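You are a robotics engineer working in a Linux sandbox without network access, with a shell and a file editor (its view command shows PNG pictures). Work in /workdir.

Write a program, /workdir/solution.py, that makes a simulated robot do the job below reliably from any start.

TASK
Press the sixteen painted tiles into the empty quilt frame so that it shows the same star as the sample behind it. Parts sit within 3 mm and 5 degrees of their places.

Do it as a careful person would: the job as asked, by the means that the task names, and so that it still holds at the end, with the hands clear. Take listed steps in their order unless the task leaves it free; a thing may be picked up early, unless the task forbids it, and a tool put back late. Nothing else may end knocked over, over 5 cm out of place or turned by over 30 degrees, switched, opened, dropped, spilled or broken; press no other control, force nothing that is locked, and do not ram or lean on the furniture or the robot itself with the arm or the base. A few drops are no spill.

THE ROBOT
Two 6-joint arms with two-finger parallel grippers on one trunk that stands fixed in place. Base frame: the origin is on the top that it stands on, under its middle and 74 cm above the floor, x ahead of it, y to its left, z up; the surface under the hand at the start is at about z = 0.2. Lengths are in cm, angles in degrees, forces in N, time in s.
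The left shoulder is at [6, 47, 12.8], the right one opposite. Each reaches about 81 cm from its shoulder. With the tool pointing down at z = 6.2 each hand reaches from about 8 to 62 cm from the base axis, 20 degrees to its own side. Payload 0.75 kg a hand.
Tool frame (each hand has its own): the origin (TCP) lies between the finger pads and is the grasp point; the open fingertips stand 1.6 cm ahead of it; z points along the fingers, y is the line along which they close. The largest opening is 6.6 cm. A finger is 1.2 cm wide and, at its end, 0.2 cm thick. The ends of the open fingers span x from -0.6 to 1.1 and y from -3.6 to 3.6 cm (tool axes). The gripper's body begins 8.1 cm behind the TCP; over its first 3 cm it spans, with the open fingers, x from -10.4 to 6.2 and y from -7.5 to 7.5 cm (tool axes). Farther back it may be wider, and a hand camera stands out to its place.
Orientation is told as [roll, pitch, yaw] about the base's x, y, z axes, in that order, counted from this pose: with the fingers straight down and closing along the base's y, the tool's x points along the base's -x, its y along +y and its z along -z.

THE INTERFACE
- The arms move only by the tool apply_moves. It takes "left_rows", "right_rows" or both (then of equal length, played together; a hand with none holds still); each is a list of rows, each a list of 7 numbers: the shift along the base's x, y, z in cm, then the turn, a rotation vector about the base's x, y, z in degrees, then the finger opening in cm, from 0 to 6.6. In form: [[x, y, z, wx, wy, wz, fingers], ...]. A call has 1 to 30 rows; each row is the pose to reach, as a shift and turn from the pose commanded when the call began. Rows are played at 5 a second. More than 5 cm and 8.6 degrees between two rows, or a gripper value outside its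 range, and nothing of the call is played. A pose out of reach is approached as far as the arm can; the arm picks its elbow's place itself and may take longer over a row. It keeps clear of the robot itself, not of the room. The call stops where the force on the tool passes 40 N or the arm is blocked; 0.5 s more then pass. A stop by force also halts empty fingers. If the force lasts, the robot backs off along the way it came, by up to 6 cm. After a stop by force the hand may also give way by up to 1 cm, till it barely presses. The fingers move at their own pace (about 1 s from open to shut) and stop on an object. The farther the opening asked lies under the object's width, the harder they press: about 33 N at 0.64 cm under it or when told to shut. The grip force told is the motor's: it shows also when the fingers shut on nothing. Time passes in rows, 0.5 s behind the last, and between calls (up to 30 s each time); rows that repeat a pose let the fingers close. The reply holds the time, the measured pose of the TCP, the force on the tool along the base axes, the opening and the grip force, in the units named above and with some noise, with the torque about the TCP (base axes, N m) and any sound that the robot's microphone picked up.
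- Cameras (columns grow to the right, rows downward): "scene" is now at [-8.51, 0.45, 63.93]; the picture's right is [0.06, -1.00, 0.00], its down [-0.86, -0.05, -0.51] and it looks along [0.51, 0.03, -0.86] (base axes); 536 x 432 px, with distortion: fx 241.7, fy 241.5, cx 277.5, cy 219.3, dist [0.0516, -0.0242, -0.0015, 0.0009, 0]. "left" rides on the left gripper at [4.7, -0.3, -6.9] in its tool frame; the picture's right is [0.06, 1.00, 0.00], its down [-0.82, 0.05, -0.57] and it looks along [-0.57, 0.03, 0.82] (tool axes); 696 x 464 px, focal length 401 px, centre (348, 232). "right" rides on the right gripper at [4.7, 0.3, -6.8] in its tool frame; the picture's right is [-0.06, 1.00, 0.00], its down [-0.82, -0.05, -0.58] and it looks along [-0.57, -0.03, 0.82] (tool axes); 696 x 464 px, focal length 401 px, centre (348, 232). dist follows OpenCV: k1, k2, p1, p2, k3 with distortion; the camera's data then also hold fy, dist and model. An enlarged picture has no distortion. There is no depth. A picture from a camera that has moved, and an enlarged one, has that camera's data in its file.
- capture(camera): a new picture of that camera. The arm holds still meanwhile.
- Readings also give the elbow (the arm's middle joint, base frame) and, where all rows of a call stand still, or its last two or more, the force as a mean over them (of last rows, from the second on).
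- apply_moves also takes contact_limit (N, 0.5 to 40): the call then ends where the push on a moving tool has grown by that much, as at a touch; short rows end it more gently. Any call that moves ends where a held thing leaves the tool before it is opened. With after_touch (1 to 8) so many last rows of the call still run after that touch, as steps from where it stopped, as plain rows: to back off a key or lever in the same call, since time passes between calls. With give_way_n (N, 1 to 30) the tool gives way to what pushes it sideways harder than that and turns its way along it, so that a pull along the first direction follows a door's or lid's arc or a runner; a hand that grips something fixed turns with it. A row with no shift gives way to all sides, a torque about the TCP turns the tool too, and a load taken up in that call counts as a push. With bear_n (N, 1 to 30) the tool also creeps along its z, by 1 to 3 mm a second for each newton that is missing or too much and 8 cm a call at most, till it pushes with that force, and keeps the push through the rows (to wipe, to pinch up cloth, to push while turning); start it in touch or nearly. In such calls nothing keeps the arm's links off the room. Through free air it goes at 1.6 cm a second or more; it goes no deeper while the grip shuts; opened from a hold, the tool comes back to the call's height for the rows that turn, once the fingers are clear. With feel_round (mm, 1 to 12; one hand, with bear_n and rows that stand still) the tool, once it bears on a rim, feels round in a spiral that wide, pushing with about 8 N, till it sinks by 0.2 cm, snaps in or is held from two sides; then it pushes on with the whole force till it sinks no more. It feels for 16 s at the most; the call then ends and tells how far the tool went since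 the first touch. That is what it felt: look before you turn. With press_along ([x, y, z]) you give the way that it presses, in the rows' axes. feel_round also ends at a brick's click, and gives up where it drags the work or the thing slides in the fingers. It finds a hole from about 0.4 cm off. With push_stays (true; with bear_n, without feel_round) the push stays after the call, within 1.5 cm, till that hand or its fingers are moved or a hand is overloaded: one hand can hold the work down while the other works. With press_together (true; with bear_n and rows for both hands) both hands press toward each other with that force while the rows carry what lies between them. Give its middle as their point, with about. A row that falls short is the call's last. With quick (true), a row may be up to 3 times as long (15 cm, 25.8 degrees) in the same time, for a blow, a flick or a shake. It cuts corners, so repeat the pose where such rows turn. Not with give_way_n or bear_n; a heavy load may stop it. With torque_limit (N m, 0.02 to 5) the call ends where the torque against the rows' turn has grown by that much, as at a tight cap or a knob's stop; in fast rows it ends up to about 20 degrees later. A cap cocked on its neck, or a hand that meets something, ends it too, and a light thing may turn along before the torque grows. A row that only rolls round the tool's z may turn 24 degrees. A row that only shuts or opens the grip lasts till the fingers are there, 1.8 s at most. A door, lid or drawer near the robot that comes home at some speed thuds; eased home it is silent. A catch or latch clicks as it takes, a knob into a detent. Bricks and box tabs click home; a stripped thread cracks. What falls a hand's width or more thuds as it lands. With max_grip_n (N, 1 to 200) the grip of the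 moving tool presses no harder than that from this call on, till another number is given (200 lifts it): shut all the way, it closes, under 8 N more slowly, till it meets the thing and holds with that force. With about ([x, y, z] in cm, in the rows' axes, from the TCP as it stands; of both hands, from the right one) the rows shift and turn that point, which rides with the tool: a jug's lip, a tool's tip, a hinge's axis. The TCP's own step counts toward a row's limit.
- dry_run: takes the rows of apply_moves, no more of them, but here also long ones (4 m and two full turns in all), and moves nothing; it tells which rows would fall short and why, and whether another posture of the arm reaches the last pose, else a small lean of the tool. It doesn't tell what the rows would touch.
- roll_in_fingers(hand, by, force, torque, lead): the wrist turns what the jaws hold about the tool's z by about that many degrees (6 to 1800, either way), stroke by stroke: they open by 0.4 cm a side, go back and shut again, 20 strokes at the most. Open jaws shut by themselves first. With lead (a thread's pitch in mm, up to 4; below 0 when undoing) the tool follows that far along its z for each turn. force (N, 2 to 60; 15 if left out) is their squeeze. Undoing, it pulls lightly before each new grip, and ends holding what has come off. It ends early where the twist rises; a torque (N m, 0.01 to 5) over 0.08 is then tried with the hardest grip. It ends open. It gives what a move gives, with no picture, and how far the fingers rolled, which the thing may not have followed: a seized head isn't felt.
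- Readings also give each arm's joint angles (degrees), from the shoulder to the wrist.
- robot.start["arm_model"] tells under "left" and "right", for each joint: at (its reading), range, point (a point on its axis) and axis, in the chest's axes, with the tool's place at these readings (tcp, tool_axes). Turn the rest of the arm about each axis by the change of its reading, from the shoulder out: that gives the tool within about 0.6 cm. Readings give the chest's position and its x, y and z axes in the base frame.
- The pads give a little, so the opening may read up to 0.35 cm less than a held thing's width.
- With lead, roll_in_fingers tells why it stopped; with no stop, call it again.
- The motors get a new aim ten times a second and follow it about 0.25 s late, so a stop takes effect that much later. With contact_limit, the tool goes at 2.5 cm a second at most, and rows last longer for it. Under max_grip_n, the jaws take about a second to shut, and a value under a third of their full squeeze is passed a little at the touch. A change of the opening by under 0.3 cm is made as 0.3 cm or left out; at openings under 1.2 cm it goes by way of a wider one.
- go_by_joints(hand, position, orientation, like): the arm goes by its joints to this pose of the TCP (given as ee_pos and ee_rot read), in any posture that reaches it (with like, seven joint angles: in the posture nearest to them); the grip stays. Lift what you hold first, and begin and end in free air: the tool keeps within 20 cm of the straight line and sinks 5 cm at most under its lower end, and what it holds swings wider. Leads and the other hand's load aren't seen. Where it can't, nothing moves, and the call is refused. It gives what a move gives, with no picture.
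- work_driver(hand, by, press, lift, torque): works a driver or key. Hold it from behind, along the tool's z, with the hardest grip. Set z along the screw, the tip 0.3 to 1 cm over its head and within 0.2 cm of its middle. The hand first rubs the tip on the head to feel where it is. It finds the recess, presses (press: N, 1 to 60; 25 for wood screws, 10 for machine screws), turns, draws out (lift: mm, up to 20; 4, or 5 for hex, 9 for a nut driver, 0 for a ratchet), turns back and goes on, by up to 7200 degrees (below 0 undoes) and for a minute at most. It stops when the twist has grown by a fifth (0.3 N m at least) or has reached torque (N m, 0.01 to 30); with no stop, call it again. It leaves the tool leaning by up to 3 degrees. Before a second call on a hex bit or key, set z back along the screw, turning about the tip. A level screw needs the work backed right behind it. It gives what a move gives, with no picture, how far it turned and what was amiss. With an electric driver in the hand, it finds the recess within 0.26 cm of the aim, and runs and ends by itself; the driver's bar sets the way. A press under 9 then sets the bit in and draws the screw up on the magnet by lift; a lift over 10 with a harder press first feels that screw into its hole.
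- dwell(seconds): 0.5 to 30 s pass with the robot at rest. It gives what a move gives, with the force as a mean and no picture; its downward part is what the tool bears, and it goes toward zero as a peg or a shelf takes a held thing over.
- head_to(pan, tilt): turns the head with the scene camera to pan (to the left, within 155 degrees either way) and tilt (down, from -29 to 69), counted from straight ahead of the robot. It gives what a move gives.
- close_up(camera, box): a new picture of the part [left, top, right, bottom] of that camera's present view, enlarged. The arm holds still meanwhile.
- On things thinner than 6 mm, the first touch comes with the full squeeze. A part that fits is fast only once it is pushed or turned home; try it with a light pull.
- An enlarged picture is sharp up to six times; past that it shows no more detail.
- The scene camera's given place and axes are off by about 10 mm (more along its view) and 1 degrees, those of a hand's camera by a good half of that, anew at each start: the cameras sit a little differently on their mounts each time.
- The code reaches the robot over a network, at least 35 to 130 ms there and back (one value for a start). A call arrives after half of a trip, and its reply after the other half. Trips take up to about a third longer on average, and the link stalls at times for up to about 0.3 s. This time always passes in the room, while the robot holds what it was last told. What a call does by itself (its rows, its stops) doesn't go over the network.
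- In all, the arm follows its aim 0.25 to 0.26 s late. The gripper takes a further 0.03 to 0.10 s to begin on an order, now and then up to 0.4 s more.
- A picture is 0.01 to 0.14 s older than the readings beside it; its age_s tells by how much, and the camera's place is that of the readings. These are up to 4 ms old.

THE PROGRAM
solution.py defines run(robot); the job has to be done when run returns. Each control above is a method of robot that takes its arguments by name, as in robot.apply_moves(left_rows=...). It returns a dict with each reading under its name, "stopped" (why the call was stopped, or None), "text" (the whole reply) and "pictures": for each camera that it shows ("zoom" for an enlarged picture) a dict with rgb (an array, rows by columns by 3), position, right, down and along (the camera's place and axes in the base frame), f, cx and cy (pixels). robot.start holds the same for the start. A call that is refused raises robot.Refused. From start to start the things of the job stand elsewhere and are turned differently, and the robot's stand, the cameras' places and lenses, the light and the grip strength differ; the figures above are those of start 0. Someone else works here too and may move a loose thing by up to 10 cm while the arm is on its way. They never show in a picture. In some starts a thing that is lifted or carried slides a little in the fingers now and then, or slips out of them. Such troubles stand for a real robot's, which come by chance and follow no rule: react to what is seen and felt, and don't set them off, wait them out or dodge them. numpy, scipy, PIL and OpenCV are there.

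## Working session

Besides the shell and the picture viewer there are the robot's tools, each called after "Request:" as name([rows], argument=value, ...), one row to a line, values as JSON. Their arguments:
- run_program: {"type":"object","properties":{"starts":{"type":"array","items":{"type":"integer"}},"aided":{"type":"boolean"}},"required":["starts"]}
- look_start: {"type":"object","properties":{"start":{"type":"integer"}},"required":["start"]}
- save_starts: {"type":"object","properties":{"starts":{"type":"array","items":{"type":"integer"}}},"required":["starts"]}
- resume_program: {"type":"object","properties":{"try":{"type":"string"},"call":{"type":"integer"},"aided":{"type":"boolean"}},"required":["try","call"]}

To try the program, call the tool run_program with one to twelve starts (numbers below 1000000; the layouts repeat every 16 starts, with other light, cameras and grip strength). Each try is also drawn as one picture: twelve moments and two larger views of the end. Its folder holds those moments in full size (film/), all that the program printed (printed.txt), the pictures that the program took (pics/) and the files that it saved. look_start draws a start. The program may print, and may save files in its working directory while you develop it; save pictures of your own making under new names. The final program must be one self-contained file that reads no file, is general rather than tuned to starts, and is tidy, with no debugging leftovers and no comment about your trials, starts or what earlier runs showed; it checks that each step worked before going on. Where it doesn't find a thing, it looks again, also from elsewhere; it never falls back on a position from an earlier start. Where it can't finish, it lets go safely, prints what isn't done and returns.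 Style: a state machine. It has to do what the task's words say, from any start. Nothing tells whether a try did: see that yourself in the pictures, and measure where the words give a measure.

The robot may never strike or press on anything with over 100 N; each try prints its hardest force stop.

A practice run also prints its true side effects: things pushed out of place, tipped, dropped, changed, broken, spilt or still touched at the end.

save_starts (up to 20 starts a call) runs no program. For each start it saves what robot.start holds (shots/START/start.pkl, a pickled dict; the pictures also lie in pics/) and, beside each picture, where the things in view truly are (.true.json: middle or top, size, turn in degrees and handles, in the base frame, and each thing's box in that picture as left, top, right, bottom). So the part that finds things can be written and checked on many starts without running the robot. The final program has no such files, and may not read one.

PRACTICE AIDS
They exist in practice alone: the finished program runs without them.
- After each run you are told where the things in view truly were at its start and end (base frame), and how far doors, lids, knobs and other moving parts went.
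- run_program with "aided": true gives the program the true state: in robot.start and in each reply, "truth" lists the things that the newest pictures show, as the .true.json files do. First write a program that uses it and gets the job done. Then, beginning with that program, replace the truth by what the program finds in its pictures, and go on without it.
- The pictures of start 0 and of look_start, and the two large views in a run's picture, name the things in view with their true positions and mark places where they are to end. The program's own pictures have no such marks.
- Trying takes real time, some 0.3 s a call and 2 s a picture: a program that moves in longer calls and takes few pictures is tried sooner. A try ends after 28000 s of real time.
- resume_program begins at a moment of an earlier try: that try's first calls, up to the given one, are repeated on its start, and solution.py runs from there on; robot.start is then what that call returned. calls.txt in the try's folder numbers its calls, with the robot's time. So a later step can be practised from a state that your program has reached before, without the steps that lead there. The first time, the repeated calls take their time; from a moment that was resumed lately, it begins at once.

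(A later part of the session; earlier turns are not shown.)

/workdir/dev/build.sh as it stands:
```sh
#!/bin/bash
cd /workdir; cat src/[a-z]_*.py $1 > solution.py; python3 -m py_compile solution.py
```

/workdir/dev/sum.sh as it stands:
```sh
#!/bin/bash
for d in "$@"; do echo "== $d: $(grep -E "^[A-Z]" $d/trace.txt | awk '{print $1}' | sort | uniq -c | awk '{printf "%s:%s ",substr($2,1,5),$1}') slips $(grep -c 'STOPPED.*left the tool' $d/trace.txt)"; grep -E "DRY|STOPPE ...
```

```bash
cd /workdir; dev/sum.sh runs/027_*; for d in runs/027_*; do echo $d; grep -E "^NUDGE|PUSH|job.*None|again|REFUSED|stray .*None" $d/trace.txt | cut -c1-150; done
```

```text
== runs/027_start54: APPRO:26 CALIB:2 CARRY:21 FINIS:1 GRIP:26 INSER:17 INSPE:14 NUDGE:7 PLAN:47 PRESS:16 RECOV:7 RELEA:19 SET_D:3 SURVE:16 TOSS:7  slips 0
== runs/027_start55: APPRO:25 CALIB:2 CARRY:18 FINIS:1 GRIP:25 INSER:16 INSPE:12 NUDGE:4 PLAN:41 PRESS:16 RECOV:7 RELEA:18 SET_D:2 SURVE:13 TOSS:7  slips 0
== runs/027_start56: APPRO:24 CALIB:2 CARRY:17 FINIS:1 GRIP:24 INSER:16 INSPE:5 NUDGE:1 PLAN:32 PRESS:16 RECOV:7 RELEA:17 SET_D:1 SURVE:10 TOSS:7  slips 0
== runs/027_start58: APPRO:31 CALIB:2 CARRY:22 FINIS:1 GRIP:30 INSER:17 INSPE:12 NUDGE:2 PLAN:47 PRESS:16 RECOV:9 RELEA:19 SET_D:3 SURVE:16 TOSS:7  slips 2
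   TEXT right hand out of reach, approached as far as the arm can: row 2 (row 2: the arm would meet the robot's body; short by 0.4 cm and 0.0 degrees)
   TEXT right hand out of reach, approached as far as the arm can: row 1 (row 1: the arm would meet the robot's body; short by 0.5 cm and 0.0 degrees)
   TEXT right hand out of reach, approached as far as the arm can: row 1 (row 1: the arm would meet the robot's body; short by 0.5 cm and 0.0 degrees)
== runs/027_start60: APPRO:27 CALIB:2 CARRY:20 FINIS:1 GRIP:27 INSER:16 INSPE:8 NUDGE:3 PLAN:39 PRESS:16 RECOV:7 RELEA:20 SET_D:4 SURVE:12 TOSS:7  slips 0
== runs/027_start61: APPRO:22 CALIB:2 CARRY:18 FINIS:1 GRIP:22 INSER:16 INSPE:4 NUDGE:2 PLAN:30 PRESS:16 RECOV:4 RELEA:18 SET_D:2 SURVE:8 TOSS:4  slips 0
runs/027_start54
  stray [33.07 -4.51  1.9 ] -> None [32.68 -4.21  3.99] slope 91 low 1.67 sup 1.00
  job right None [32.68 -4.21  3.99] slope 91 PUSH -> [27.69 -4.5   3.99] lean 91 effort 0.0+0.0 cpu 0.0
NUDGE t=169 call=90
  stray [37.48 -4.82  1.9 ] -> None [37.33 -5.14  2.2 ] slope 172 low 1.77 sup 1.00
  job right None [37.33 -5.14  2.2 ] slope 172  -> [ 33.53 -17.19   2.26] lean 149 effort 0.2+1.3 cpu 0.1
  again [-0.24  0.19  2.26  0.1  -0.11 -0.04]
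  again [-0.15  0.02 -0.16 -0.02  0.04 -0.01]
  stray [ 33.53 -17.19   2.26] -> None [ 33.53 -17.24   2.49] slope 88 low 0.00 sup 1.00
  job right None [ 33.53 -17.24   2.49] slope 88 PUSH -> [ 36.67 -21.13   2.49] lean 88 effort 0.0+0.0 cpu 0.0
NUDGE t=347 call=183
  stray [32.19 21.17  1.9 ] -> None [32.84 20.46  3.01] slope 70 low -0.00 sup 1.00
  stray [32.84 20.46  3.01] -> None [32.52 20.48  2.82] slope 80 low 0.02 sup 1.00
  stray [32.52 20.48  2.82] -> None [30.58 21.54  2.51] slope 85 low 0.00 sup 1.00
  job left None [30.58 21.54  2.51] slope 85 PUSH -> [34.95 19.11  2.51] lean 85 effort 0.0+0.0 cpu 0.0
NUDGE t=782 call=432
  stray [10.02  3.78  1.9 ] -> None [10.16  3.81  0.  ] slope 180 low -0.00 sup 1.00
  job left None [10.16  3.81  0.  ] slope 180 PUSH -> [13.7   0.27  0.  ] lean 158 effort inf+inf cpu 0.4
NUDGE t=1364 call=759
  stray [11.05  0.88  1.9 ] -> None [11.24  0.91  0.  ] slope 180 low 0.00 sup 1.00
  job left None [11.24  0.91  0.  ] slope 180 PUSH -> [11.24 -4.09  0.  ] lean 158 effort inf+inf cpu 0.6
NUDGE t=1407 call=776
  stray [11.27 -2.9   1.9 ] -> None [11.49 -2.81  0.  ] slope 180 low -0.00 sup 1.00
  job right None [11.49 -2.81  0.  ] slope 180 PUSH -> [15.03  0.72  0.  ] lean 158 effort inf+inf cpu 0.6
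NUDGE t=1445 call=791
  stray [13.59  0.05  1.9 ] -> None [13.84  0.08  0.  ] slope 180 low 0.00 sup 1.00
  job right None [13.84  0.08  0.  ] slope 180  -> [13.47 -5.19  2.26] lean 149 effort 0.5+1.3 cpu 0.4
  again [-0.1  -0.23 -0.49 -0.07 -0.03 -0.12]
  again [-0.12 -0.04  0.78  0.01  0.   -0.  ]
  stray [13.47 -5.19  2.26] -> None [13.48 -5.72  2.3 ] slope 92 low 0.00 sup 1.00
  job left None [13.48 -5.72  2.3 ] slope 92 PUSH -> [ 10.95 -10.03   2.3 ] lean 92 effort 0.1+4.5 cpu 0.1
NUDGE t=1554 call=833
runs/027_start55
  stray [ 40.13 -31.96   1.9 ] -> None [ 40.89 -32.42  -0.  ] slope 180 low -0.00 sup 1.00
  job right None [ 40.89 -32.42  -0.  ] slope 180  -> [ 40.93 -33.     2.26] lean 149 effort 0.6+1.3 cpu 0.2
  again [-0.02 -0.03  0.07 -0.01  0.04 -0.09]
  again [-0.    0.   -0.72  0.    0.02 -0.01]
  stray [ 40.93 -33.     2.26] -> None [ 41.09 -32.78   2.3 ] slope 90 low 0.00 sup 1.00
  job right None [ 41.09 -32.78   2.3 ] slope 90 PUSH -> [ 36.09 -32.81   2.3 ] lean 90 effort 0.0+0.0 cpu 0.0
NUDGE t=190 call=108
  stray [ 20.36 -29.03   1.9 ] -> None [ 20.81 -29.37  -0.  ] slope 180 low -0.00 sup 1.00
  job right None [ 20.81 -29.37  -0.  ] slope 180  -> [ 19.93 -30.     2.26] lean 149 effort 0.0+1.3 cpu 0.3
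  again [ 0.11  0.04 -0.67  0.07 -0.   -0.18]
  again [ 0.04 -0.05  0.05  0.01 -0.02  0.  ]
  stray [ 19.93 -30.     2.26] -> None [ 17.42 -29.88   3.09] slope 71 low 0.00 sup 1.00
  stray [ 17.42 -29.88   3.09] -> None [ 19.84 -29.91   2.3 ] slope 90 low -0.00 sup 1.00
  job right None [ 19.84 -29.91   2.3 ] slope 90 PUSH -> [ 14.84 -29.92   2.3 ] lean 90 effort 0.0+0.5 cpu 0.0
NUDGE t=419 call=226
  stray [37.27  0.81  1.9 ] -> None [37.22 -0.13  2.3 ] slope 90 low 0.00 sup 1.00
  stray [37.22 -0.13  2.3 ] -> None [34.92  0.91  3.39] slope 87 low 0.66 sup 1.00
  job left None [34.92  0.91  3.39] slope 87 PUSH -> [39.36 -1.38  3.39] lean 87 effort 0.0+1.6 cpu 0.0
NUDGE t=612 call=326
  stray [36.13  7.26  1.9 ] -> None [36.82  7.18  2.86] slope 89 low 0.13 sup 1.00
  job left None [36.82  7.18  2.86] slope 89 PUSH -> [31.91  6.2   2.86] lean 89 effort 0.0+0.0 cpu 0.0
NUDGE t=811 call=431
runs/027_start56
  stray [27.03 30.07  1.9 ] -> None [27.7  30.53  0.  ] slope 180 low 0.00 sup 1.00
  job left None [27.7  30.53  0.  ] slope 180  -> [28.47 30.81  2.26] lean 149 effort 0.0+1.3 cpu 0.3
  again [-0.17  0.11 -0.24 -0.15 -0.08 -0.1 ]
  again [ 0.    0.   -0.74  0.03 -0.02 -0.01]
  stray [28.47 30.81  2.26] -> None [28.47 30.6   2.31] slope 92 low -0.00 sup 1.00
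  job left None [28.47 30.6   2.31] slope 92 PUSH -> [25.98 26.27  2.31] lean 92 effort 0.0+0.0 cpu 0.0
NUDGE t=932 call=538
runs/027_start58
  stray [ 49.9  -29.97   1.9 ] -> None [ 51.71 -30.71   2.39] slope 180 low 2.38 sup 1.00
  job right None [ 51.71 -30.71   2.39] slope 180  -> [ 37.93 -33.     2.26] lean 149 effort 0.9+1.3 cpu 0.2
  again [ 0.02 -0.05  5.96  0.07 -0.66 -0.11]
  again [ 0.58 -0.47  0.93 -0.06 -0.03 -0.04]
  stray [ 50.07 -27.96   1.9 ] -> None [ 52.45 -28.87   1.72] slope 178 low 1.61 sup 1.00
  job right None [ 52.45 -28.87   1.72] slope 178  -> [ 37.93 -33.     2.26] lean 149 effort 1.1+1.3 cpu 0.2
  again [ 0.09 -0.04  2.99 -0.04 -0.44  0.01]
  again [-0.03 -0.03 -2.03  0.03 -0.03  0.05]
  stray [ 37.93 -33.     2.26] -> None [ 37.24 -32.81   0.  ] slope 180 low -0.00 sup 1.00
  job right None [ 37.24 -32.81   0.  ] slope 180  -> [ 37.93 -33.     2.26] lean 149 effort 0.9+1.3 cpu 0.2
  again [-0.05  0.18  0.26  0.04  0.06 -0.19]
  again [ 0.11 -0.   -0.66  0.03  0.02  0.  ]
  stray [ 37.93 -33.     2.26] -> None [ 37.88 -32.78   2.31] slope 90 low 0.00 sup 1.00
  job right None [ 37.88 -32.78   2.31] slope 90 PUSH -> [ 32.88 -32.79   2.31] lean 90 effort 0.0+0.0 cpu 0.0
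NUDGE t=658 call=364
  stray [ 41.69 -33.81   1.9 ] -> None [ 42.49 -34.13   0.  ] slope 180 low 0.00 sup 1.00
  job right None [ 42.49 -34.13   0.  ] slope 180  -> [ 40.93 -33.     2.26] lean 149 effort 0.1+1.3 cpu 0.2
  again [ 0.09 -0.1  -0.35 -0.01 -0.01 -0.11]
  again [ 0.08 -0.05 -0.23 -0.02  0.04 -0.01]
  stray [ 40.93 -33.     2.26] -> None [ 40.97 -33.02   2.32] slope 90 low 0.00 sup 1.00
  job right None [ 40.97 -33.02   2.32] slope 90 PUSH -> [ 35.97 -33.06   2.32] lean 90 effort 0.0+6.0 cpu 0.0
NUDGE t=1017 call=569
runs/027_start60
  stray [ 34.78 -24.74   1.9 ] -> None [ 35.08 -24.72   0.01] slope 180 low 0.00 sup 1.00
  job right None [ 35.08 -24.72   0.01] slope 180  -> [ 39.53 -26.19   2.26] lean 149 effort 2.4+1.3 cpu 0.0
  again [-0.01 -0.    2.82 -0.08 -0.17 -0.55]
  again [ 0.09  0.06  1.01 -0.02 -0.02 -0.07]
  stray [ 39.53 -26.19   2.26] -> None [ 39.35 -25.91   0.01] slope 180 low -0.00 sup 1.00
  job right None [ 39.35 -25.91   0.01] slope 180  -> [ 39.53 -26.19   2.26] lean 149 effort 0.0+1.3 cpu 0.0
  again [ 0.    0.    1.38  0.07  0.02 -0.04]
  again [-0.03 -0.15 -0.67 -0.03  0.01 -0.03]
  stray [ 39.53 -26.19   2.26] -> None [ 39.73 -26.56   2.39] slope 89 low 0.00 sup 1.00
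  job right None [ 39.73 -26.56   2.39] slope 89 PUSH -> [ 42.23 -30.89   2.39] lean 89 effort 0.0+0.0 cpu 0.0
NUDGE t=238 call=129
  stray [ 44.18 -13.     1.9 ] -> None [ 45.43 -13.23   0.33] slope 174 low -0.00 sup 1.00
  job right None [ 45.43 -13.23   0.33] slope 174  -> [ 40.93 -15.     2.26] lean 149 effort 0.4+1.3 cpu 0.3
  again [-0.05 -0.09  0.77  0.07  0.03  0.02]
  again [ 0.21 -0.03 -0.2  -0.04  0.02  0.02]
  stray [ 40.93 -15.     2.26] -> None [ 40.91 -14.95   2.3 ] slope 90 low 0.00 sup 1.00
  job right None [ 40.91 -14.95   2.3 ] slope 90 PUSH -> [ 35.92 -14.6    2.3 ] lean 90 effort 0.0+0.0 cpu 0.0
NUDGE t=608 call=332
  stray [25.64  5.27  1.9 ] -> None [25.01  4.89  2.29] slope 172 low 1.82 sup 1.00
  job left None [25.01  4.89  2.29] slope 172  -> [30.53 23.19  2.26] lean 149 effort 0.0+1.3 cpu 0.2
  again [ 0.28 -0.3   2.8  -0.06  0.28 -0.07]
  again [-0.03 -0.02  0.04 -0.02  0.01  0.  ]
  stray [30.53 23.19  2.26] -> None [31.   24.04  2.67] slope 83 low 0.00 sup 1.00
  stray [31.   24.04  2.67] -> None [31.08 24.06  2.3 ] slope 90 low -0.00 sup 1.00
  job left None [31.08 24.06  2.3 ] slope 90 PUSH -> [33.86 28.21  2.3 ] lean 90 effort 0.0+0.0 cpu 0.0
NUDGE t=1029 call=567
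runs/027_start61
  stray [ 43.87 -23.41   1.9 ] -> None [ 44.81 -23.43   0.01] slope 180 low -0.00 sup 1.00
  job right None [ 44.81 -23.43   0.01] slope 180  -> [ 22.93 -27.     2.26] lean 149 effort 1.4+1.3 cpu 0.1
  again [ 0.    0.   -0.72  0.11 -0.02 -0.01]
  again [-0.08 -0.02  0.91  0.01  0.01 -0.01]
  stray [ 22.93 -27.     2.26] -> None [ 22.64 -26.88   2.32] slope 90 low -0.00 sup 1.00
  job right None [ 22.64 -26.88   2.32] slope 90 PUSH -> [ 17.64 -26.91   2.32] lean 90 effort 0.0+0.0 cpu 0.0
NUDGE t=164 call=82
  stray [ 42.08 -23.89   1.9 ] -> None [ 42.86 -24.2    0.  ] slope 180 low -0.00 sup 1.00
  job right None [ 42.86 -24.2    0.  ] slope 180  -> [ 40.93 -24.     2.26] lean 149 effort 0.1+1.3 cpu 0.2
  again [ 0.11 -0.12  0.62 -0.02  0.05 -0.07]
  again [-0.15 -0.06  0.5   0.02 -0.04 -0.03]
  stray [ 40.93 -24.     2.26] -> None [ 40.75 -24.09   2.3 ] slope 90 low 0.00 sup 1.00
  job right None [ 40.75 -24.09   2.3 ] slope 90 PUSH -> [ 35.75 -24.18   2.3 ] lean 90 effort 0.0+0.0 cpu 0.0
NUDGE t=471 call=255
```

```bash
cd /workdir; dev/build.sh; cp solution.py dev/solution_v3_clean.py; tail -5 solution.py; wc -l solution.py; grep -nE "open\(|pickle|_log|truth|print\(" solution.py; md5sum solution.py
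```

```text
        return State.DONE


def run(robot):
    Quilter(robot).run()
1867 solution.py
1855:            print(f"The hands could not be cleared away: {trouble}")
1857:            print("Not done: the frame or the sample could not be made out.")
1860:            print(f"Not done: no tile is home in {names} (counted from the far left).")
1862:            print("All sixteen tiles are home and match the sample.")
303419ca717c21a2ae58256274cae3ee  solution.py
```

Request:
run_program(starts=[400,401,402,403,404,405,406,407,408,409,410,411])

```text
start 400: the program ran to its end; ended at 885 s after 528 calls; force stops 0; side effects: none; picture: runs/028_start400/film.png
truly, at the start (base frame, cm): green and cream tile middle [15.5, 12.4, 1.0], turned -68.0 degrees; green and cream tile middle [25.3, -36.3, 1.0], turned -96.0 degrees; green and cream tile middle [41.4, 32.9, 1.0], turned 66.0 degrees; green and cream tile middle [32.0, 31.7, 1.0], turned -90.0 degrees; red and cream tile middle [22.6, -25.7, 1.0], turned -41.0 degrees; red and cream tile middle [41.3, -18.5, 1.0], turned -17.0 degrees; red and cream tile middle [20.1, 27.7, 1.0], turned -114.0 degrees; red and cream tile middle [28.8, 19.3, 1.0], turned -170.0 degrees; red and cream tile middle [35.7, 43.4, 1.0], turned -62.0 degrees; red and cream tile middle [46.3, 23.5, 1.0], turned 143.0 degrees; red and cream tile middle [42.4, -33.7, 1.0], turned 178.0 degrees; red and cream tile middle [32.7, -18.9, 1.0], turned 164.0 degrees; blue and yellow tile middle [33.9, -28.9, 1.0], turned 84.0 degrees; blue and yellow tile middle [28.2, 39.7, 1.0], turned -81.0 degrees; blue and yellow tile middle [49.7, -23.0, 1.0], turned -56.0 degrees; blue and yellow tile middle [20.5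, -15.8, 1.0], turned 50.0 degrees
truly, at the end (base frame, cm): green and cream tile middle [45.6, 12.5, 1.9], turned 180.0 degrees; green and cream tile middle [45.6, -6.6, 1.9], turned 90.0 degrees; green and cream tile middle [26.5, -6.6, 1.9], turned 0.0 degrees; green and cream tile middle [26.5, 12.5, 1.9], turned -90.0 degrees; red and cream tile middle [32.8, -6.5, 1.9], turned -90.0 degrees; red and cream tile middle [45.6, -0.2, 1.9], turned 0.0 degrees; red and cream tile middle [45.6, 6.1, 1.9], turned -90.0 degrees; red and cream tile middle [26.5, 6.1, 1.9], turned 180.0 degrees; red and cream tile middle [32.9, 12.5, 1.9], turned 0.0 degrees; red and cream tile middle [39.2, 12.5, 1.9], turned 90.0 degrees; red and cream tile middle [39.2, -6.5, 1.9], turned 180.0 degrees; red and cream tile middle [26.5, -0.2, 1.9], turned 90.0 degrees; blue and yellow tile middle [32.9, 6.2, 1.9], turned 180.0 degrees; blue and yellow tile middle [39.2, 6.1, 1.9], turned 90.0 degrees; blue and yellow tile middle [32.8, -0.2, 1.9], turned -90.0 degrees; blue and yellow tile middle [39.2, -0.2, 1.9], turned 0.0 degrees
All sixteen tiles are home and match the sample.

start 401: the program ran to its end; ended at 938 s after 543 calls; force stops 0; side effects: none; picture: runs/028_start401/film.png
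truly, at the start (base frame, cm): green and cream tile middle [17.9, 23.8, 1.0], turned -99.0 degrees; green and cream tile middle [9.4, -32.5, 1.0], turned -118.0 degrees; green and cream tile middle [46.4, 27.1, 1.0], turned 97.0 degrees; green and cream tile middle [26.1, 31.0, 1.0], turned 91.0 degrees; red and cream tile middle [20.0, -30.4, 1.0], turned -17.0 degrees; red and cream tile middle [45.7, -14.9, 1.0], turned 32.0 degrees; red and cream tile middle [19.5, 32.0, 1.0], turned -84.0 degrees; red and cream tile middle [26.8, 23.3, 1.0], turned -175.0 degrees; red and cream tile middle [34.2, 31.0, 1.0], turned 79.0 degrees; red and cream tile middle [34.9, 22.7, 1.0], turned -100.0 degrees; red and cream tile middle [33.6, -36.5, 1.0], turned 161.0 degrees; red and cream tile middle [34.9, -17.6, 1.0], turned 44.0 degrees; blue and yellow tile middle [27.6, -29.5, 1.0], turned 92.0 degrees; blue and yellow tile middle [33.4, 44.7, 1.0], turned -126.0 degrees; blue and yellow tile middle [42.1, -26.2, 1.0], turned -105.0 degrees; blue and yellow tile middle [19.1, -15.8, 1.0], turned 72.0 degrees
truly, at the end (base frame, cm): green and cream tile middle [40.6, 12.5, 1.9], turned 180.0 degrees; green and cream tile middle [40.6, -6.5, 1.9], turned 90.0 degrees; green and cream tile middle [21.4, 12.5, 1.9], turned -90.0 degrees; green and cream tile middle [21.5, -6.6, 1.9], turned 0.0 degrees; red and cream tile middle [34.2, -6.6, 1.9], turned 179.0 degrees; red and cream tile middle [21.4, -0.2, 1.9], turned 89.0 degrees; red and cream tile middle [21.4, 6.2, 1.9], turned 180.0 degrees; red and cream tile middle [34.2, 12.5, 1.9], turned 90.0 degrees; red and cream tile middle [40.6, 6.1, 1.9], turned -90.0 degrees; red and cream tile middle [27.9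, 12.5, 1.9], turned 0.0 degrees; red and cream tile middle [27.8, -6.6, 1.9], turned -90.0 degrees; red and cream tile middle [40.6, -0.2, 1.9], turned 0.0 degrees; blue and yellow tile middle [27.8, 6.2, 1.9], turned 180.0 degrees; blue and yellow tile middle [34.2, 6.2, 1.9], turned 90.0 degrees; blue and yellow tile middle [34.2, -0.2, 1.9], turned 0.0 degrees; blue and yellow tile middle [27.8, -0.2, 1.9], turned -90.0 degrees
All sixteen tiles are home and match the sample.

start 402: the program ran to its end; ended at 1118 s after 677 calls; force stops 21, the hardest at 50 N; side effects: bq tile6 is still touched; picture: runs/028_start402/film.png
truly, at the start (base frame, cm): green and cream tile middle [13.7, 10.6, 1.0], turned -143.0 degrees; green and cream tile middle [16.0, -27.7, 1.0], turned -179.0 degrees; green and cream tile middle [50.8, 23.3, 1.0], turned 104.0 degrees; green and cream tile middle [45.3, 31.0, 1.0], turned 71.0 degrees; red and cream tile middle [22.7, -33.9, 1.0], turned 177.0 degrees; red and cream tile middle [41.1, -22.0, 1.0], turned -1.0 degrees; red and cream tile middle [19.6, 27.6, 1.0], turned -74.0 degrees; red and cream tile middle [25.3, 15.8, 1.0], turned -171.0 degrees; red and cream tile middle [32.4, 28.9, 1.0], turned -97.0 degrees; red and cream tile middle [51.1, 14.0, 1.0], turned -132.0 degrees; red and cream tile middle [33.1, -42.1, 1.0], turned 168.0 degrees; red and cream tile middle [31.3, -22.5, 1.0], turned -90.0 degrees; blue and yellow tile middle [30.4, -33.9, 1.0], turned 66.0 degrees; blue and yellow tile middle [32.7, 37.0, 1.0], turned -80.0 degrees; blue and yellow tile middle [44.9, -31.7, 1.0], turned 109.0 degrees; blue and yellow tile middle [18.8, -17.9, 1.0], turned 48.0 degrees
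truly, at the end (base frame, cm): green and cream tile middle [45.5, -11.6, 1.9], turned 90.0 degrees; green and cream tile middle [26.5, -11.6, 1.9], turned 0.0 degrees; green and cream tile middle [50.8, 23.3, 1.0], turned 104.0 degrees; green and cream tile middle [45.3, 31.0, 1.0], turned 71.0 degrees; red and cream tile middle [32.8, -11.5, 1.9], turned -90.0 degrees; red and cream tile middle [45.6, -5.2, 1.9], turned 0.0 degrees; red and cream tile middle [19.4, 26.8, 1.0], turned 0.0 degrees; red and cream tile middle [25.3, 15.8, 1.0], turned -171.0 degrees; red and cream tile middle [32.4, 28.9, 1.0], turned -97.0 degrees; red and cream tile middle [51.1, 14.0, 1.0], turned -132.0 degrees; red and cream tile middle [39.2, -11.5, 1.9], turned -180.0 degrees; red and cream tile middle [26.5, -5.2, 1.9], turned 90.0 degrees; blue and yellow tile middle [39.2, 1.2, 1.9], turned 90.0 degrees; blue and yellow tile middle [32.7, 37.0, 1.0], turned -80.0 degrees; blue and yellow tile middle [39.2, -5.2, 1.9], turned 0.0 degrees; blue and yellow tile middle [32.8, -5.2, 1.9], turned -90.0 degrees
The hands could not be cleared away: stopped in row 4 (left hand): the force on the tool passed its limit at 43 N (the readings are from after the stop); the commanded pose is now the measured one
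Not done: no tile is home in row 1 column 1, row 1 column 2, row 2 column 1, row 3 column 1, row 3 column 2, row 4 column 1, row 4 column 2 (counted from the far left).

start 403: the program ran to its end; ended at 876 s after 534 calls; force stops 0; side effects: none; picture: runs/028_start403/film.png
truly, at the start (base frame, cm): green and cream tile middle [20.0, 20.0, 1.0], turned -87.0 degrees; green and cream tile middle [17.5, -38.0, 1.0], turned -127.0 degrees; green and cream tile middle [43.3, 27.1, 1.0], turned -5.0 degrees; green and cream tile middle [33.0, 27.3, 1.0], turned -90.0 degrees; red and cream tile middle [13.5, -29.8, 1.0], turned -9.0 degrees; red and cream tile middle [45.2, -18.5, 1.0], turned 4.0 degrees; red and cream tile middle [22.3, 26.7, 1.0], turned -97.0 degrees; red and cream tile middle [30.4, 17.7, 1.0], turned -156.0 degrees; red and cream tile middle [33.0, 37.3, 1.0], turned -118.0 degrees; red and cream tile middle [40.6, 18.3, 1.0], turned -167.0 degrees; red and cream tile middle [44.2, -40.3, 1.0], turned 141.0 degrees; red and cream tile middle [38.1, -22.5, 1.0], turned -88.0 degrees; blue and yellow tile middle [27.4, -31.5, 1.0], turned 93.0 degrees; blue and yellow tile middle [24.8, 36.4, 1.0], turned -73.0 degrees; blue and yellow tile middle [38.5, -30.3, 1.0], turned -59.0 degrees; blue and yellow tile middle [13.5, -20.3, 1.0], turned -62.0 degrees
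truly, at the end (base frame, cm): green and cream tile middle [45.6, 7.6, 1.9], turned 180.0 degrees; green and cream tile middle [45.6, -11.5, 1.9], turned 90.0 degrees; green and cream tile middle [26.5, -11.6, 1.9], turned 0.0 degrees; green and cream tile middle [26.5, 7.5, 1.9], turned -90.0 degrees; red and cream tile middle [32.8, -11.5, 1.9], turned -90.0 degrees; red and cream tile middle [45.6, -5.2, 1.9], turned 0.0 degrees; red and cream tile middle [45.6, 1.2, 1.9], turned -90.0 degrees; red and cream tile middle [26.4, 1.2, 1.9], turned -180.0 degrees; red and cream tile middle [32.8, 7.5, 1.9], turned 0.0 degrees; red and cream tile middle [39.2, 7.5, 1.9], turned 90.0 degrees; red and cream tile middle [39.2, -11.5, 1.9], turned -180.0 degrees; red and cream tile middle [26.5, -5.2, 1.9], turned 90.0 degrees; blue and yellow tile middle [32.8, 1.2, 1.9], turned 180.0 degrees; blue and yellow tile middle [39.2, 1.2, 1.9], turned 90.0 degrees; blue and yellow tile middle [39.2, -5.2, 1.9], turned 0.0 degrees; blue and yellow tile middle [32.8, -5.2, 1.9], turned -90.0 degrees
All sixteen tiles are home and match the sample.

start 404: the program ran to its end; ended at 987 s after 561 calls; force stops 0; side effects: none; picture: runs/028_start404/film.png
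truly, at the start (base frame, cm): green and cream tile middle [12.7, 13.8, 1.0], turned -103.0 degrees; green and cream tile middle [14.3, -30.5, 1.0], turned -128.0 degrees; green and cream tile middle [43.9, 29.6, 1.0], turned 93.0 degrees; green and cream tile middle [26.1, 15.7, 1.0], turned -93.0 degrees; red and cream tile middle [24.9, -31.8, 1.0], turned 2.0 degrees; red and cream tile middle [41.2, -24.5, 1.0], turned 2.0 degrees; red and cream tile middle [30.3, 28.0, 1.0], turned -82.0 degrees; red and cream tile middle [33.9, 16.3, 1.0], turned -175.0 degrees; red and cream tile middle [46.7, 38.9, 1.0], turned 23.0 degrees; red and cream tile middle [42.7, 15.4, 1.0], turned -91.0 degrees; red and cream tile middle [35.3, -39.9, 1.0], turned -177.0 degrees; red and cream tile middle [19.3, -9.3, 1.0], turned -75.0 degrees; blue and yellow tile middle [33.2, -26.4, 1.0], turned 78.0 degrees; blue and yellow tile middle [23.3, 35.7, 1.0], turned -87.0 degrees; blue and yellow tile middle [49.8, -26.7, 1.0], turned -153.0 degrees; blue and yellow tile middle [17.4, -18.8, 1.0], turned 67.0 degrees
truly, at the end (base frame, cm): green and cream tile middle [26.5, 7.5, 1.9], turned -90.0 degrees; green and cream tile middle [45.6, -11.6, 1.9], turned 90.0 degrees; green and cream tile middle [26.4, -11.6, 1.9], turned 0.0 degrees; green and cream tile middle [45.6, 7.5, 1.9], turned 180.0 degrees; red and cream tile middle [39.2, -11.6, 1.9], turned 180.0 degrees; red and cream tile middle [32.8, -11.6, 1.9], turned -90.0 degrees; red and cream tile middle [32.8, 7.5, 1.9], turned 0.0 degrees; red and cream tile middle [26.4, 1.2, 1.9], turned -180.0 degrees; red and cream tile middle [45.6, 1.1, 1.9], turned -90.0 degrees; red and cream tile middle [39.2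, 7.5, 1.9], turned 90.0 degrees; red and cream tile middle [45.6, -5.2, 1.9], turned 0.0 degrees; red and cream tile middle [26.5, -5.2, 1.9], turned 90.0 degrees; blue and yellow tile middle [32.8, -5.2, 1.9], turned -90.0 degrees; blue and yellow tile middle [39.2, 1.2, 1.9], turned 90.0 degrees; blue and yellow tile middle [39.2, -5.2, 1.9], turned 0.0 degrees; blue and yellow tile middle [32.9, 1.2, 1.9], turned 180.0 degrees
All sixteen tiles are home and match the sample.

start 405: the program ran to its end; ended at 985 s after 563 calls; force stops 0; side effects: none; picture: runs/028_start405/film.png
truly, at the start (base frame, cm): green and cream tile middle [19.4, 11.3, 1.0], turned -72.0 degrees; green and cream tile middle [14.3, -31.1, 1.0], turned -115.0 degrees; green and cream tile middle [44.1, 28.0, 1.0], turned 78.0 degrees; green and cream tile middle [24.5, 19.8, 1.0], turned -73.0 degrees; red and cream tile middle [18.2, -22.6, 1.0], turned -6.0 degrees; red and cream tile middle [47.3, -20.5, 1.0], turned -15.0 degrees; red and cream tile middle [31.1, 28.2, 1.0], turned -93.0 degrees; red and cream tile middle [31.7, 17.3, 1.0], turned -168.0 degrees; red and cream tile middle [37.4, 35.4, 1.0], turned -112.0 degrees; red and cream tile middle [44.1, 16.5, 1.0], turned -81.0 degrees; red and cream tile middle [41.6, -38.2, 1.0], turned 176.0 degrees; red and cream tile middle [32.2, -21.7, 1.0], turned -91.0 degrees; blue and yellow tile middle [29.6, -31.9, 1.0], turned 115.0 degrees; blue and yellow tile middle [13.0, 22.6, 1.0], turned -3.0 degrees; blue and yellow tile middle [40.0, -18.9, 1.0], turned -80.0 degrees; blue and yellow tile middle [12.2, -11.4, 1.0], turned 60.0 degrees
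truly, at the end (base frame, cm): green and cream tile middle [26.4, 7.5, 1.9], turned -90.0 degrees; green and cream tile middle [45.6, -11.6, 1.9], turned 90.0 degrees; green and cream tile middle [26.4, -11.6, 1.9], turned 0.0 degrees; green and cream tile middle [45.6, 7.5, 1.9], turned 180.0 degrees; red and cream tile middle [39.2, -11.5, 1.9], turned 180.0 degrees; red and cream tile middle [26.5, -5.2, 1.9], turned 90.0 degrees; red and cream tile middle [32.9, 7.5, 1.9], turned 0.0 degrees; red and cream tile middle [39.2, 7.5, 1.9], turned 90.0 degrees; red and cream tile middle [26.5, 1.1, 1.9], turned 180.0 degrees; red and cream tile middle [45.6, 1.2, 1.9], turned -90.0 degrees; red and cream tile middle [45.6, -5.2, 1.9], turned 0.0 degrees; red and cream tile middle [32.8, -11.5, 1.9], turned -90.0 degrees; blue and yellow tile middle [32.9, 1.2, 1.9], turned 180.0 degrees; blue and yellow tile middle [39.2, 1.2, 1.9], turned 90.0 degrees; blue and yellow tile middle [32.8, -5.2, 1.9], turned -90.0 degrees; blue and yellow tile middle [39.2, -5.2, 1.9], turned 0.0 degrees
All sixteen tiles are home and match the sample.

start 406: the program ran to its end; ended at 1049 s after 592 calls; force stops 0; side effects: none; picture: runs/028_start406/film.png
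truly, at the start (base frame, cm): green and cream tile middle [15.3, 23.6, 1.0], turned -64.0 degrees; green and cream tile middle [7.6, -26.1, 1.0], turned 33.0 degrees; green and cream tile middle [37.4, 31.4, 1.0], turned 63.0 degrees; green and cream tile middle [29.0, 31.7, 1.0], turned -25.0 degrees; red and cream tile middle [7.2, -15.2, 1.0], turned -3.0 degrees; red and cream tile middle [42.6, -16.7, 1.0], turned -16.0 degrees; red and cream tile middle [15.6, 32.9, 1.0], turned -89.0 degrees; red and cream tile middle [27.5, 20.9, 1.0], turned -175.0 degrees; red and cream tile middle [33.1, 42.3, 1.0], turned -84.0 degrees; red and cream tile middle [39.0, 19.4, 1.0], turned -77.0 degrees; red and cream tile middle [17.6, -35.8, 1.0], turned -176.0 degrees; red and cream tile middle [35.5, -15.1, 1.0], turned -99.0 degrees; blue and yellow tile middle [27.6, -25.3, 1.0], turned 111.0 degrees; blue and yellow tile middle [8.6, 31.3, 1.0], turned -79.0 degrees; blue and yellow tile middle [47.0, -27.1, 1.0], turned -71.0 degrees; blue and yellow tile middle [22.5, -17.3, 1.0], turned 98.0 degrees
truly, at the end (base frame, cm): green and cream tile middle [40.6, 12.5, 1.9], turned 180.0 degrees; green and cream tile middle [40.6, -6.6, 1.9], turned 90.0 degrees; green and cream tile middle [21.5, 12.5, 1.9], turned -90.0 degrees; green and cream tile middle [21.5, -6.6, 1.9], turned 0.0 degrees; red and cream tile middle [21.4, -0.2, 1.9], turned 90.0 degrees; red and cream tile middle [27.8, -6.6, 1.9], turned -90.0 degrees; red and cream tile middle [34.2, 12.5, 1.9], turned 90.0 degrees; red and cream tile middle [40.6, 6.2, 1.9], turned -90.0 degrees; red and cream tile middle [21.5, 6.2, 1.9], turned 180.0 degrees; red and cream tile middle [27.8,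 12.5, 1.9], turned 0.0 degrees; red and cream tile middle [34.2, -6.6, 1.9], turned 180.0 degrees; red and cream tile middle [40.6, -0.2, 1.9], turned 0.0 degrees; blue and yellow tile middle [27.8, -0.2, 1.9], turned -90.0 degrees; blue and yellow tile middle [34.2, 6.2, 1.9], turned 90.0 degrees; blue and yellow tile middle [34.2, -0.2, 1.9], turned 0.0 degrees; blue and yellow tile middle [27.8, 6.2, 1.9], turned 180.0 degrees
All sixteen tiles are home and match the sample.

start 407: the program ran to its end; ended at 920 s after 527 calls; force stops 0; side effects: none; picture: runs/028_start407/film.png
truly, at the start (base frame, cm): green and cream tile middle [18.7, 11.6, 1.0], turned -82.0 degrees; green and cream tile middle [21.9, -39.4, 1.0], turned 6.0 degrees; green and cream tile middle [45.2, 27.6, 1.0], turned 115.0 degrees; green and cream tile middle [32.4, 26.3, 1.0], turned -83.0 degrees; red and cream tile middle [16.0, -29.6, 1.0], turned -103.0 degrees; red and cream tile middle [49.0, -22.3, 1.0], turned 18.0 degrees; red and cream tile middle [24.7, 19.8, 1.0], turned -103.0 degrees; red and cream tile middle [32.9, 17.9, 1.0], turned 173.0 degrees; red and cream tile middle [34.4, 36.3, 1.0], turned -48.0 degrees; red and cream tile middle [41.5, 18.6, 1.0], turned -107.0 degrees; red and cream tile middle [42.2, -40.6, 1.0], turned -168.0 degrees; red and cream tile middle [37.2, -21.6, 1.0], turned -76.0 degrees; blue and yellow tile middle [31.3, -35.1, 1.0], turned -82.0 degrees; blue and yellow tile middle [20.5, 31.3, 1.0], turned -85.0 degrees; blue and yellow tile middle [51.8, -31.8, 1.0], turned -108.0 degrees; blue and yellow tile middle [27.9, -18.5, 1.0], turned 106.0 degrees
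truly, at the end (base frame, cm): green and cream tile middle [26.4, -11.6, 1.9], turned 0.0 degrees; green and cream tile middle [45.6, -11.6, 1.9], turned 90.0 degrees; green and cream tile middle [26.5, 7.5, 1.9], turned -90.0 degrees; green and cream tile middle [45.6, 7.5, 1.9], turned -180.0 degrees; red and cream tile middle [26.4, -5.2, 1.9], turned 90.0 degrees; red and cream tile middle [45.6, -5.2, 1.9], turned 0.0 degrees; red and cream tile middle [39.2, 7.5, 1.9], turned 90.0 degrees; red and cream tile middle [45.6, 1.1, 1.9], turned -90.0 degrees; red and cream tile middle [32.8, 7.5, 1.9], turned 0.0 degrees; red and cream tile middle [26.5, 1.1, 1.9], turned 180.0 degrees; red and cream tile middle [32.8, -11.5, 1.9], turned -90.0 degrees; red and cream tile middle [39.2, -11.5, 1.9], turned 180.0 degrees; blue and yellow tile middle [39.2, -5.2, 1.9], turned 0.0 degrees; blue and yellow tile middle [39.2, 1.2, 1.9], turned 90.0 degrees; blue and yellow tile middle [32.8, 1.2, 1.9], turned 180.0 degrees; blue and yellow tile middle [32.8, -5.2, 1.9], turned -90.0 degrees
All sixteen tiles are home and match the sample.

start 408: the program ran to its end; ended at 1055 s after 626 calls; force stops 0; side effects: none; picture: runs/028_start408/film.png
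truly, at the start (base frame, cm): green and cream tile middle [14.8, 9.0, 1.0], turned -79.0 degrees; green and cream tile middle [20.3, -37.9, 1.0], turned -68.0 degrees; green and cream tile middle [46.3, 28.1, 1.0], turned 107.0 degrees; green and cream tile middle [32.1, 27.1, 1.0], turned -96.0 degrees; red and cream tile middle [16.9, -30.9, 1.0], turned -4.0 degrees; red and cream tile middle [44.0, -18.3, 1.0], turned 4.0 degrees; red and cream tile middle [16.5, 17.6, 1.0], turned -86.0 degrees; red and cream tile middle [29.0, 18.1, 1.0], turned 156.0 degrees; red and cream tile middle [41.8, 39.5, 1.0], turned 14.0 degrees; red and cream tile middle [51.2, 14.3, 1.0], turned -116.0 degrees; red and cream tile middle [36.9, -38.3, 1.0], turned 84.0 degrees; red and cream tile middle [34.4, -21.0, 1.0], turned -72.0 degrees; blue and yellow tile middle [34.6, -28.9, 1.0], turned 89.0 degrees; blue and yellow tile middle [19.6, 30.8, 1.0], turned -39.0 degrees; blue and yellow tile middle [51.9, -26.3, 1.0], turned -67.0 degrees; blue and yellow tile middle [26.5, -25.4, 1.0], turned 88.0 degrees
truly, at the end (base frame, cm): green and cream tile middle [26.5, -11.5, 1.9], turned 0.0 degrees; green and cream tile middle [45.6, -11.5, 1.9], turned 90.0 degrees; green and cream tile middle [45.6, 7.5, 1.9], turned 180.0 degrees; green and cream tile middle [26.4, 7.5, 1.9], turned -90.0 degrees; red and cream tile middle [39.2, -11.5, 1.9], turned 180.0 degrees; red and cream tile middle [45.6, -5.2, 1.9], turned 0.0 degrees; red and cream tile middle [39.2, 7.5, 1.9], turned 90.0 degrees; red and cream tile middle [45.6, 1.2, 1.9], turned -90.0 degrees; red and cream tile middle [32.8, 7.5, 1.9], turned 0.0 degrees; red and cream tile middle [26.5, 1.2,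 1.9], turned -180.0 degrees; red and cream tile middle [26.5, -5.2, 1.9], turned 90.0 degrees; red and cream tile middle [32.8, -11.5, 1.9], turned -90.0 degrees; blue and yellow tile middle [39.2, -5.2, 1.9], turned 0.0 degrees; blue and yellow tile middle [39.2, 1.1, 1.9], turned 90.0 degrees; blue and yellow tile middle [32.8, -5.2, 1.9], turned -90.0 degrees; blue and yellow tile middle [32.8, 1.2, 1.9], turned 180.0 degrees
All sixteen tiles are home and match the sample.

start 409: the program ran to its end; ended at 929 s after 529 calls; force stops 0; side effects: none; picture: runs/028_start409/film.png
truly, at the start (base frame, cm): green and cream tile middle [15.2, 7.0, 1.0], turned -117.0 degrees; green and cream tile middle [16.9, -28.9, 1.0], turned -76.0 degrees; green and cream tile middle [49.9, 28.2, 1.0], turned 104.0 degrees; green and cream tile middle [35.4, 25.3, 1.0], turned -91.0 degrees; red and cream tile middle [25.6, -33.2, 1.0], turned -30.0 degrees; red and cream tile middle [40.4, -21.6, 1.0], turned -52.0 degrees; red and cream tile middle [20.0, 25.1, 1.0], turned -110.0 degrees; red and cream tile middle [27.6, 21.9, 1.0], turned 170.0 degrees; red and cream tile middle [32.0, 33.6, 1.0], turned -85.0 degrees; red and cream tile middle [42.2, 15.4, 1.0], turned 44.0 degrees; red and cream tile middle [39.7, -40.1, 1.0], turned 168.0 degrees; red and cream tile middle [31.9, -18.2, 1.0], turned -88.0 degrees; blue and yellow tile middle [33.3, -30.6, 1.0], turned 95.0 degrees; blue and yellow tile middle [13.0, 33.3, 1.0], turned -122.0 degrees; blue and yellow tile middle [49.8, -25.0, 1.0], turned -129.0 degrees; blue and yellow tile middle [14.5, -20.0, 1.0], turned 91.0 degrees
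truly, at the end (base frame, cm): green and cream tile middle [26.5, -11.5, 1.9], turned 0.0 degrees; green and cream tile middle [45.6, -11.5, 1.9], turned 90.0 degrees; green and cream tile middle [45.6, 7.5, 1.9], turned -180.0 degrees; green and cream tile middle [26.4, 7.5, 1.9], turned -90.0 degrees; red and cream tile middle [26.5, -5.2, 1.9], turned 90.0 degrees; red and cream tile middle [39.2, -11.6, 1.9], turned 180.0 degrees; red and cream tile middle [26.5, 1.1, 1.9], turned 180.0 degrees; red and cream tile middle [32.9, 7.5, 1.9], turned 0.0 degrees; red and cream tile middle [39.2, 7.5, 1.9], turned 90.0 degrees; red and cream tile middle [45.6, 1.1, 1.9], turned -90.0 degrees; red and cream tile middle [45.6, -5.2, 1.9], turned 0.0 degrees; red and cream tile middle [32.8, -11.5, 1.9], turned -90.0 degrees; blue and yellow tile middle [39.2, -5.2, 1.9], turned 0.0 degrees; blue and yellow tile middle [39.2, 1.1, 1.9], turned 90.0 degrees; blue and yellow tile middle [32.8, -5.2, 1.9], turned -90.0 degrees; blue and yellow tile middle [32.8, 1.2, 1.9], turned -180.0 degrees
All sixteen tiles are home and match the sample.

start 410: the program ran to its end; ended at 945 s after 544 calls; force stops 0; side effects: none; picture: runs/028_start410/film.png
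truly, at the start (base frame, cm): green and cream tile middle [19.0, 1.2, 1.0], turned 154.0 degrees; green and cream tile middle [17.3, -36.5, 1.0], turned -88.0 degrees; green and cream tile middle [49.0, 19.2, 1.0], turned 106.0 degrees; green and cream tile middle [32.6, 15.4, 1.0], turned -91.0 degrees; red and cream tile middle [24.0, -42.9, 1.0], turned -14.0 degrees; red and cream tile middle [46.1, -32.7, 1.0], turned 29.0 degrees; red and cream tile middle [21.1, 16.4, 1.0], turned -67.0 degrees; red and cream tile middle [26.5, 4.5, 1.0], turned -163.0 degrees; red and cream tile middle [32.8, 24.1, 1.0], turned -111.0 degrees; red and cream tile middle [45.5, 11.2, 1.0], turned -98.0 degrees; red and cream tile middle [40.1, -49.9, 1.0], turned 157.0 degrees; red and cream tile middle [34.4, -33.5, 1.0], turned -52.0 degrees; blue and yellow tile middle [33.8, -42.6, 1.0], turned 101.0 degrees; blue and yellow tile middle [11.7, 18.3, 1.0], turned -75.0 degrees; blue and yellow tile middle [47.8, -42.3, 1.0], turned -95.0 degrees; blue and yellow tile middle [14.2, -28.4, 1.0], turned 108.0 degrees
truly, at the end (base frame, cm): green and cream tile middle [45.6, -21.5, 1.9], turned 90.0 degrees; green and cream tile middle [26.5, -21.5, 1.9], turned 0.0 degrees; green and cream tile middle [26.4, -2.5, 1.9], turned -90.0 degrees; green and cream tile middle [45.5, -2.5, 1.9], turned 180.0 degrees; red and cream tile middle [26.5, -15.2, 1.9], turned 90.0 degrees; red and cream tile middle [32.8, -21.5, 1.9], turned -90.0 degrees; red and cream tile middle [32.8, -2.5, 1.9], turned 0.0 degrees; red and cream tile middle [45.6, -15.2, 1.9], turned 0.0 degrees; red and cream tile middle [39.2, -2.5, 1.9], turned 90.0 degrees; red and cream tile middle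 [26.5, -8.9, 1.9], turned 180.0 degrees; red and cream tile middle [45.6, -8.8, 1.9], turned -90.0 degrees; red and cream tile middle [39.2, -21.5, 1.9], turned -180.0 degrees; blue and yellow tile middle [39.2, -8.8, 1.9], turned 90.0 degrees; blue and yellow tile middle [32.8, -8.9, 1.9], turned -180.0 degrees; blue and yellow tile middle [32.8, -15.2, 1.9], turned -90.0 degrees; blue and yellow tile middle [39.2, -15.2, 1.9], turned 0.0 degrees
All sixteen tiles are home and match the sample.

start 411: the program ran to its end; ended at 4610 s after 1692 calls; force stops 0; side effects: none; picture: runs/028_start411/film.png
truly, at the start (base frame, cm): green and cream tile middle [11.5, 7.0, 1.0], turned -68.0 degrees; green and cream tile middle [22.8, -39.0, 1.0], turned -106.0 degrees; green and cream tile middle [39.5, 26.4, 1.0], turned 91.0 degrees; green and cream tile middle [32.0, 25.8, 1.0], turned 76.0 degrees; red and cream tile middle [16.3, -31.1, 1.0], turned -14.0 degrees; red and cream tile middle [46.4, -23.0, 1.0], turned 143.0 degrees; red and cream tile middle [19.7, 20.7, 1.0], turned -72.0 degrees; red and cream tile middle [30.6, 15.3, 1.0], turned 175.0 degrees; red and cream tile middle [35.2, 37.6, 1.0], turned -105.0 degrees; red and cream tile middle [41.3, 17.3, 1.0], turned -106.0 degrees; red and cream tile middle [42.6, -42.0, 1.0], turned 140.0 degrees; red and cream tile middle [37.1, -21.3, 1.0], turned -97.0 degrees; blue and yellow tile middle [30.5, -30.1, 1.0], turned 76.0 degrees; blue and yellow tile middle [21.2, 39.7, 1.0], turned -118.0 degrees; blue and yellow tile middle [37.9, -28.5, 1.0], turned -63.0 degrees; blue and yellow tile middle [15.9, -21.5, 1.0], turned 55.0 degrees
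truly, at the end (base frame, cm): green and cream tile middle [26.4, -11.6, 1.9], turned 0.0 degrees; green and cream tile middle [22.8, -39.0, 1.0], turned -106.0 degrees; green and cream tile middle [45.6, 7.5, 1.9], turned 180.0 degrees; green and cream tile middle [26.4, 7.5, 1.9], turned -90.0 degrees; red and cream tile middle [16.3, -31.1, 1.0], turned -14.0 degrees; red and cream tile middle [39.2, -11.5, 1.9], turned -90.0 degrees; red and cream tile middle [39.2, 7.5, 1.9], turned 90.0 degrees; red and cream tile middle [26.4, 1.2, 1.9], turned -180.0 degrees; red and cream tile middle [32.9, 7.5, 1.9], turned 0.0 degrees; red and cream tile middle [45.6, 1.1, 1.9], turned -90.0 degrees; red and cream tile middle [15.6, 11.8, 1.0], turned 30.0 degrees; red and cream tile middle [45.6, -11.5, 1.9], turned 180.0 degrees; blue and yellow tile middle [45.6, -5.2, 1.9], turned 0.0 degrees; blue and yellow tile middle [39.2, 1.2, 1.9], turned 90.0 degrees; blue and yellow tile middle [32.8, 1.1, 1.9], turned -180.0 degrees; blue and yellow tile middle [15.9, -21.5, 1.0], turned 55.0 degrees
Not done: no tile is home in row 1 column 3, row 1 column 4, row 3 column 3 (counted from the far left).
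```

```bash
cd /workdir; md5sum solution.py; ls runs/028_start402 runs/028_start411; grep -n -i "stop" runs/028_start402/calls.txt | head -5; head -5 runs/028_start402/calls.txt; wc -l runs/028_start402/calls.txt; ls runs/028_start402/pics | tail -30
```

```text
303419ca717c21a2ae58256274cae3ee  solution.py
runs/028_start402:
calls.txt
film
film.png
pics
printed.txt
solution.py

runs/028_start411:
calls.txt
film
film.png
pics
printed.txt
solution.py
1 3.6 s apply_moves
2 8.3 s apply_moves
3 9.5 s head_to
4 9.5 s capture
5 9.6 s close_up
677 runs/028_start402/calls.txt
638_left.json
638_left.png
644_left.json
644_left.png
650_left.json
650_left.png
656_left.json
656_left.png
662_left.json
662_left.png
669_left.json
669_left.png
675_left.json
675_left.png
681_left.json
681_left.png
687_left.json
687_left.png
693_left.json
693_left.png
699_left.json
699_left.png
706_left.json
706_left.png
712_left.json
712_left.png
719_left.json
719_left.png
725_left.json
725_left.png
```

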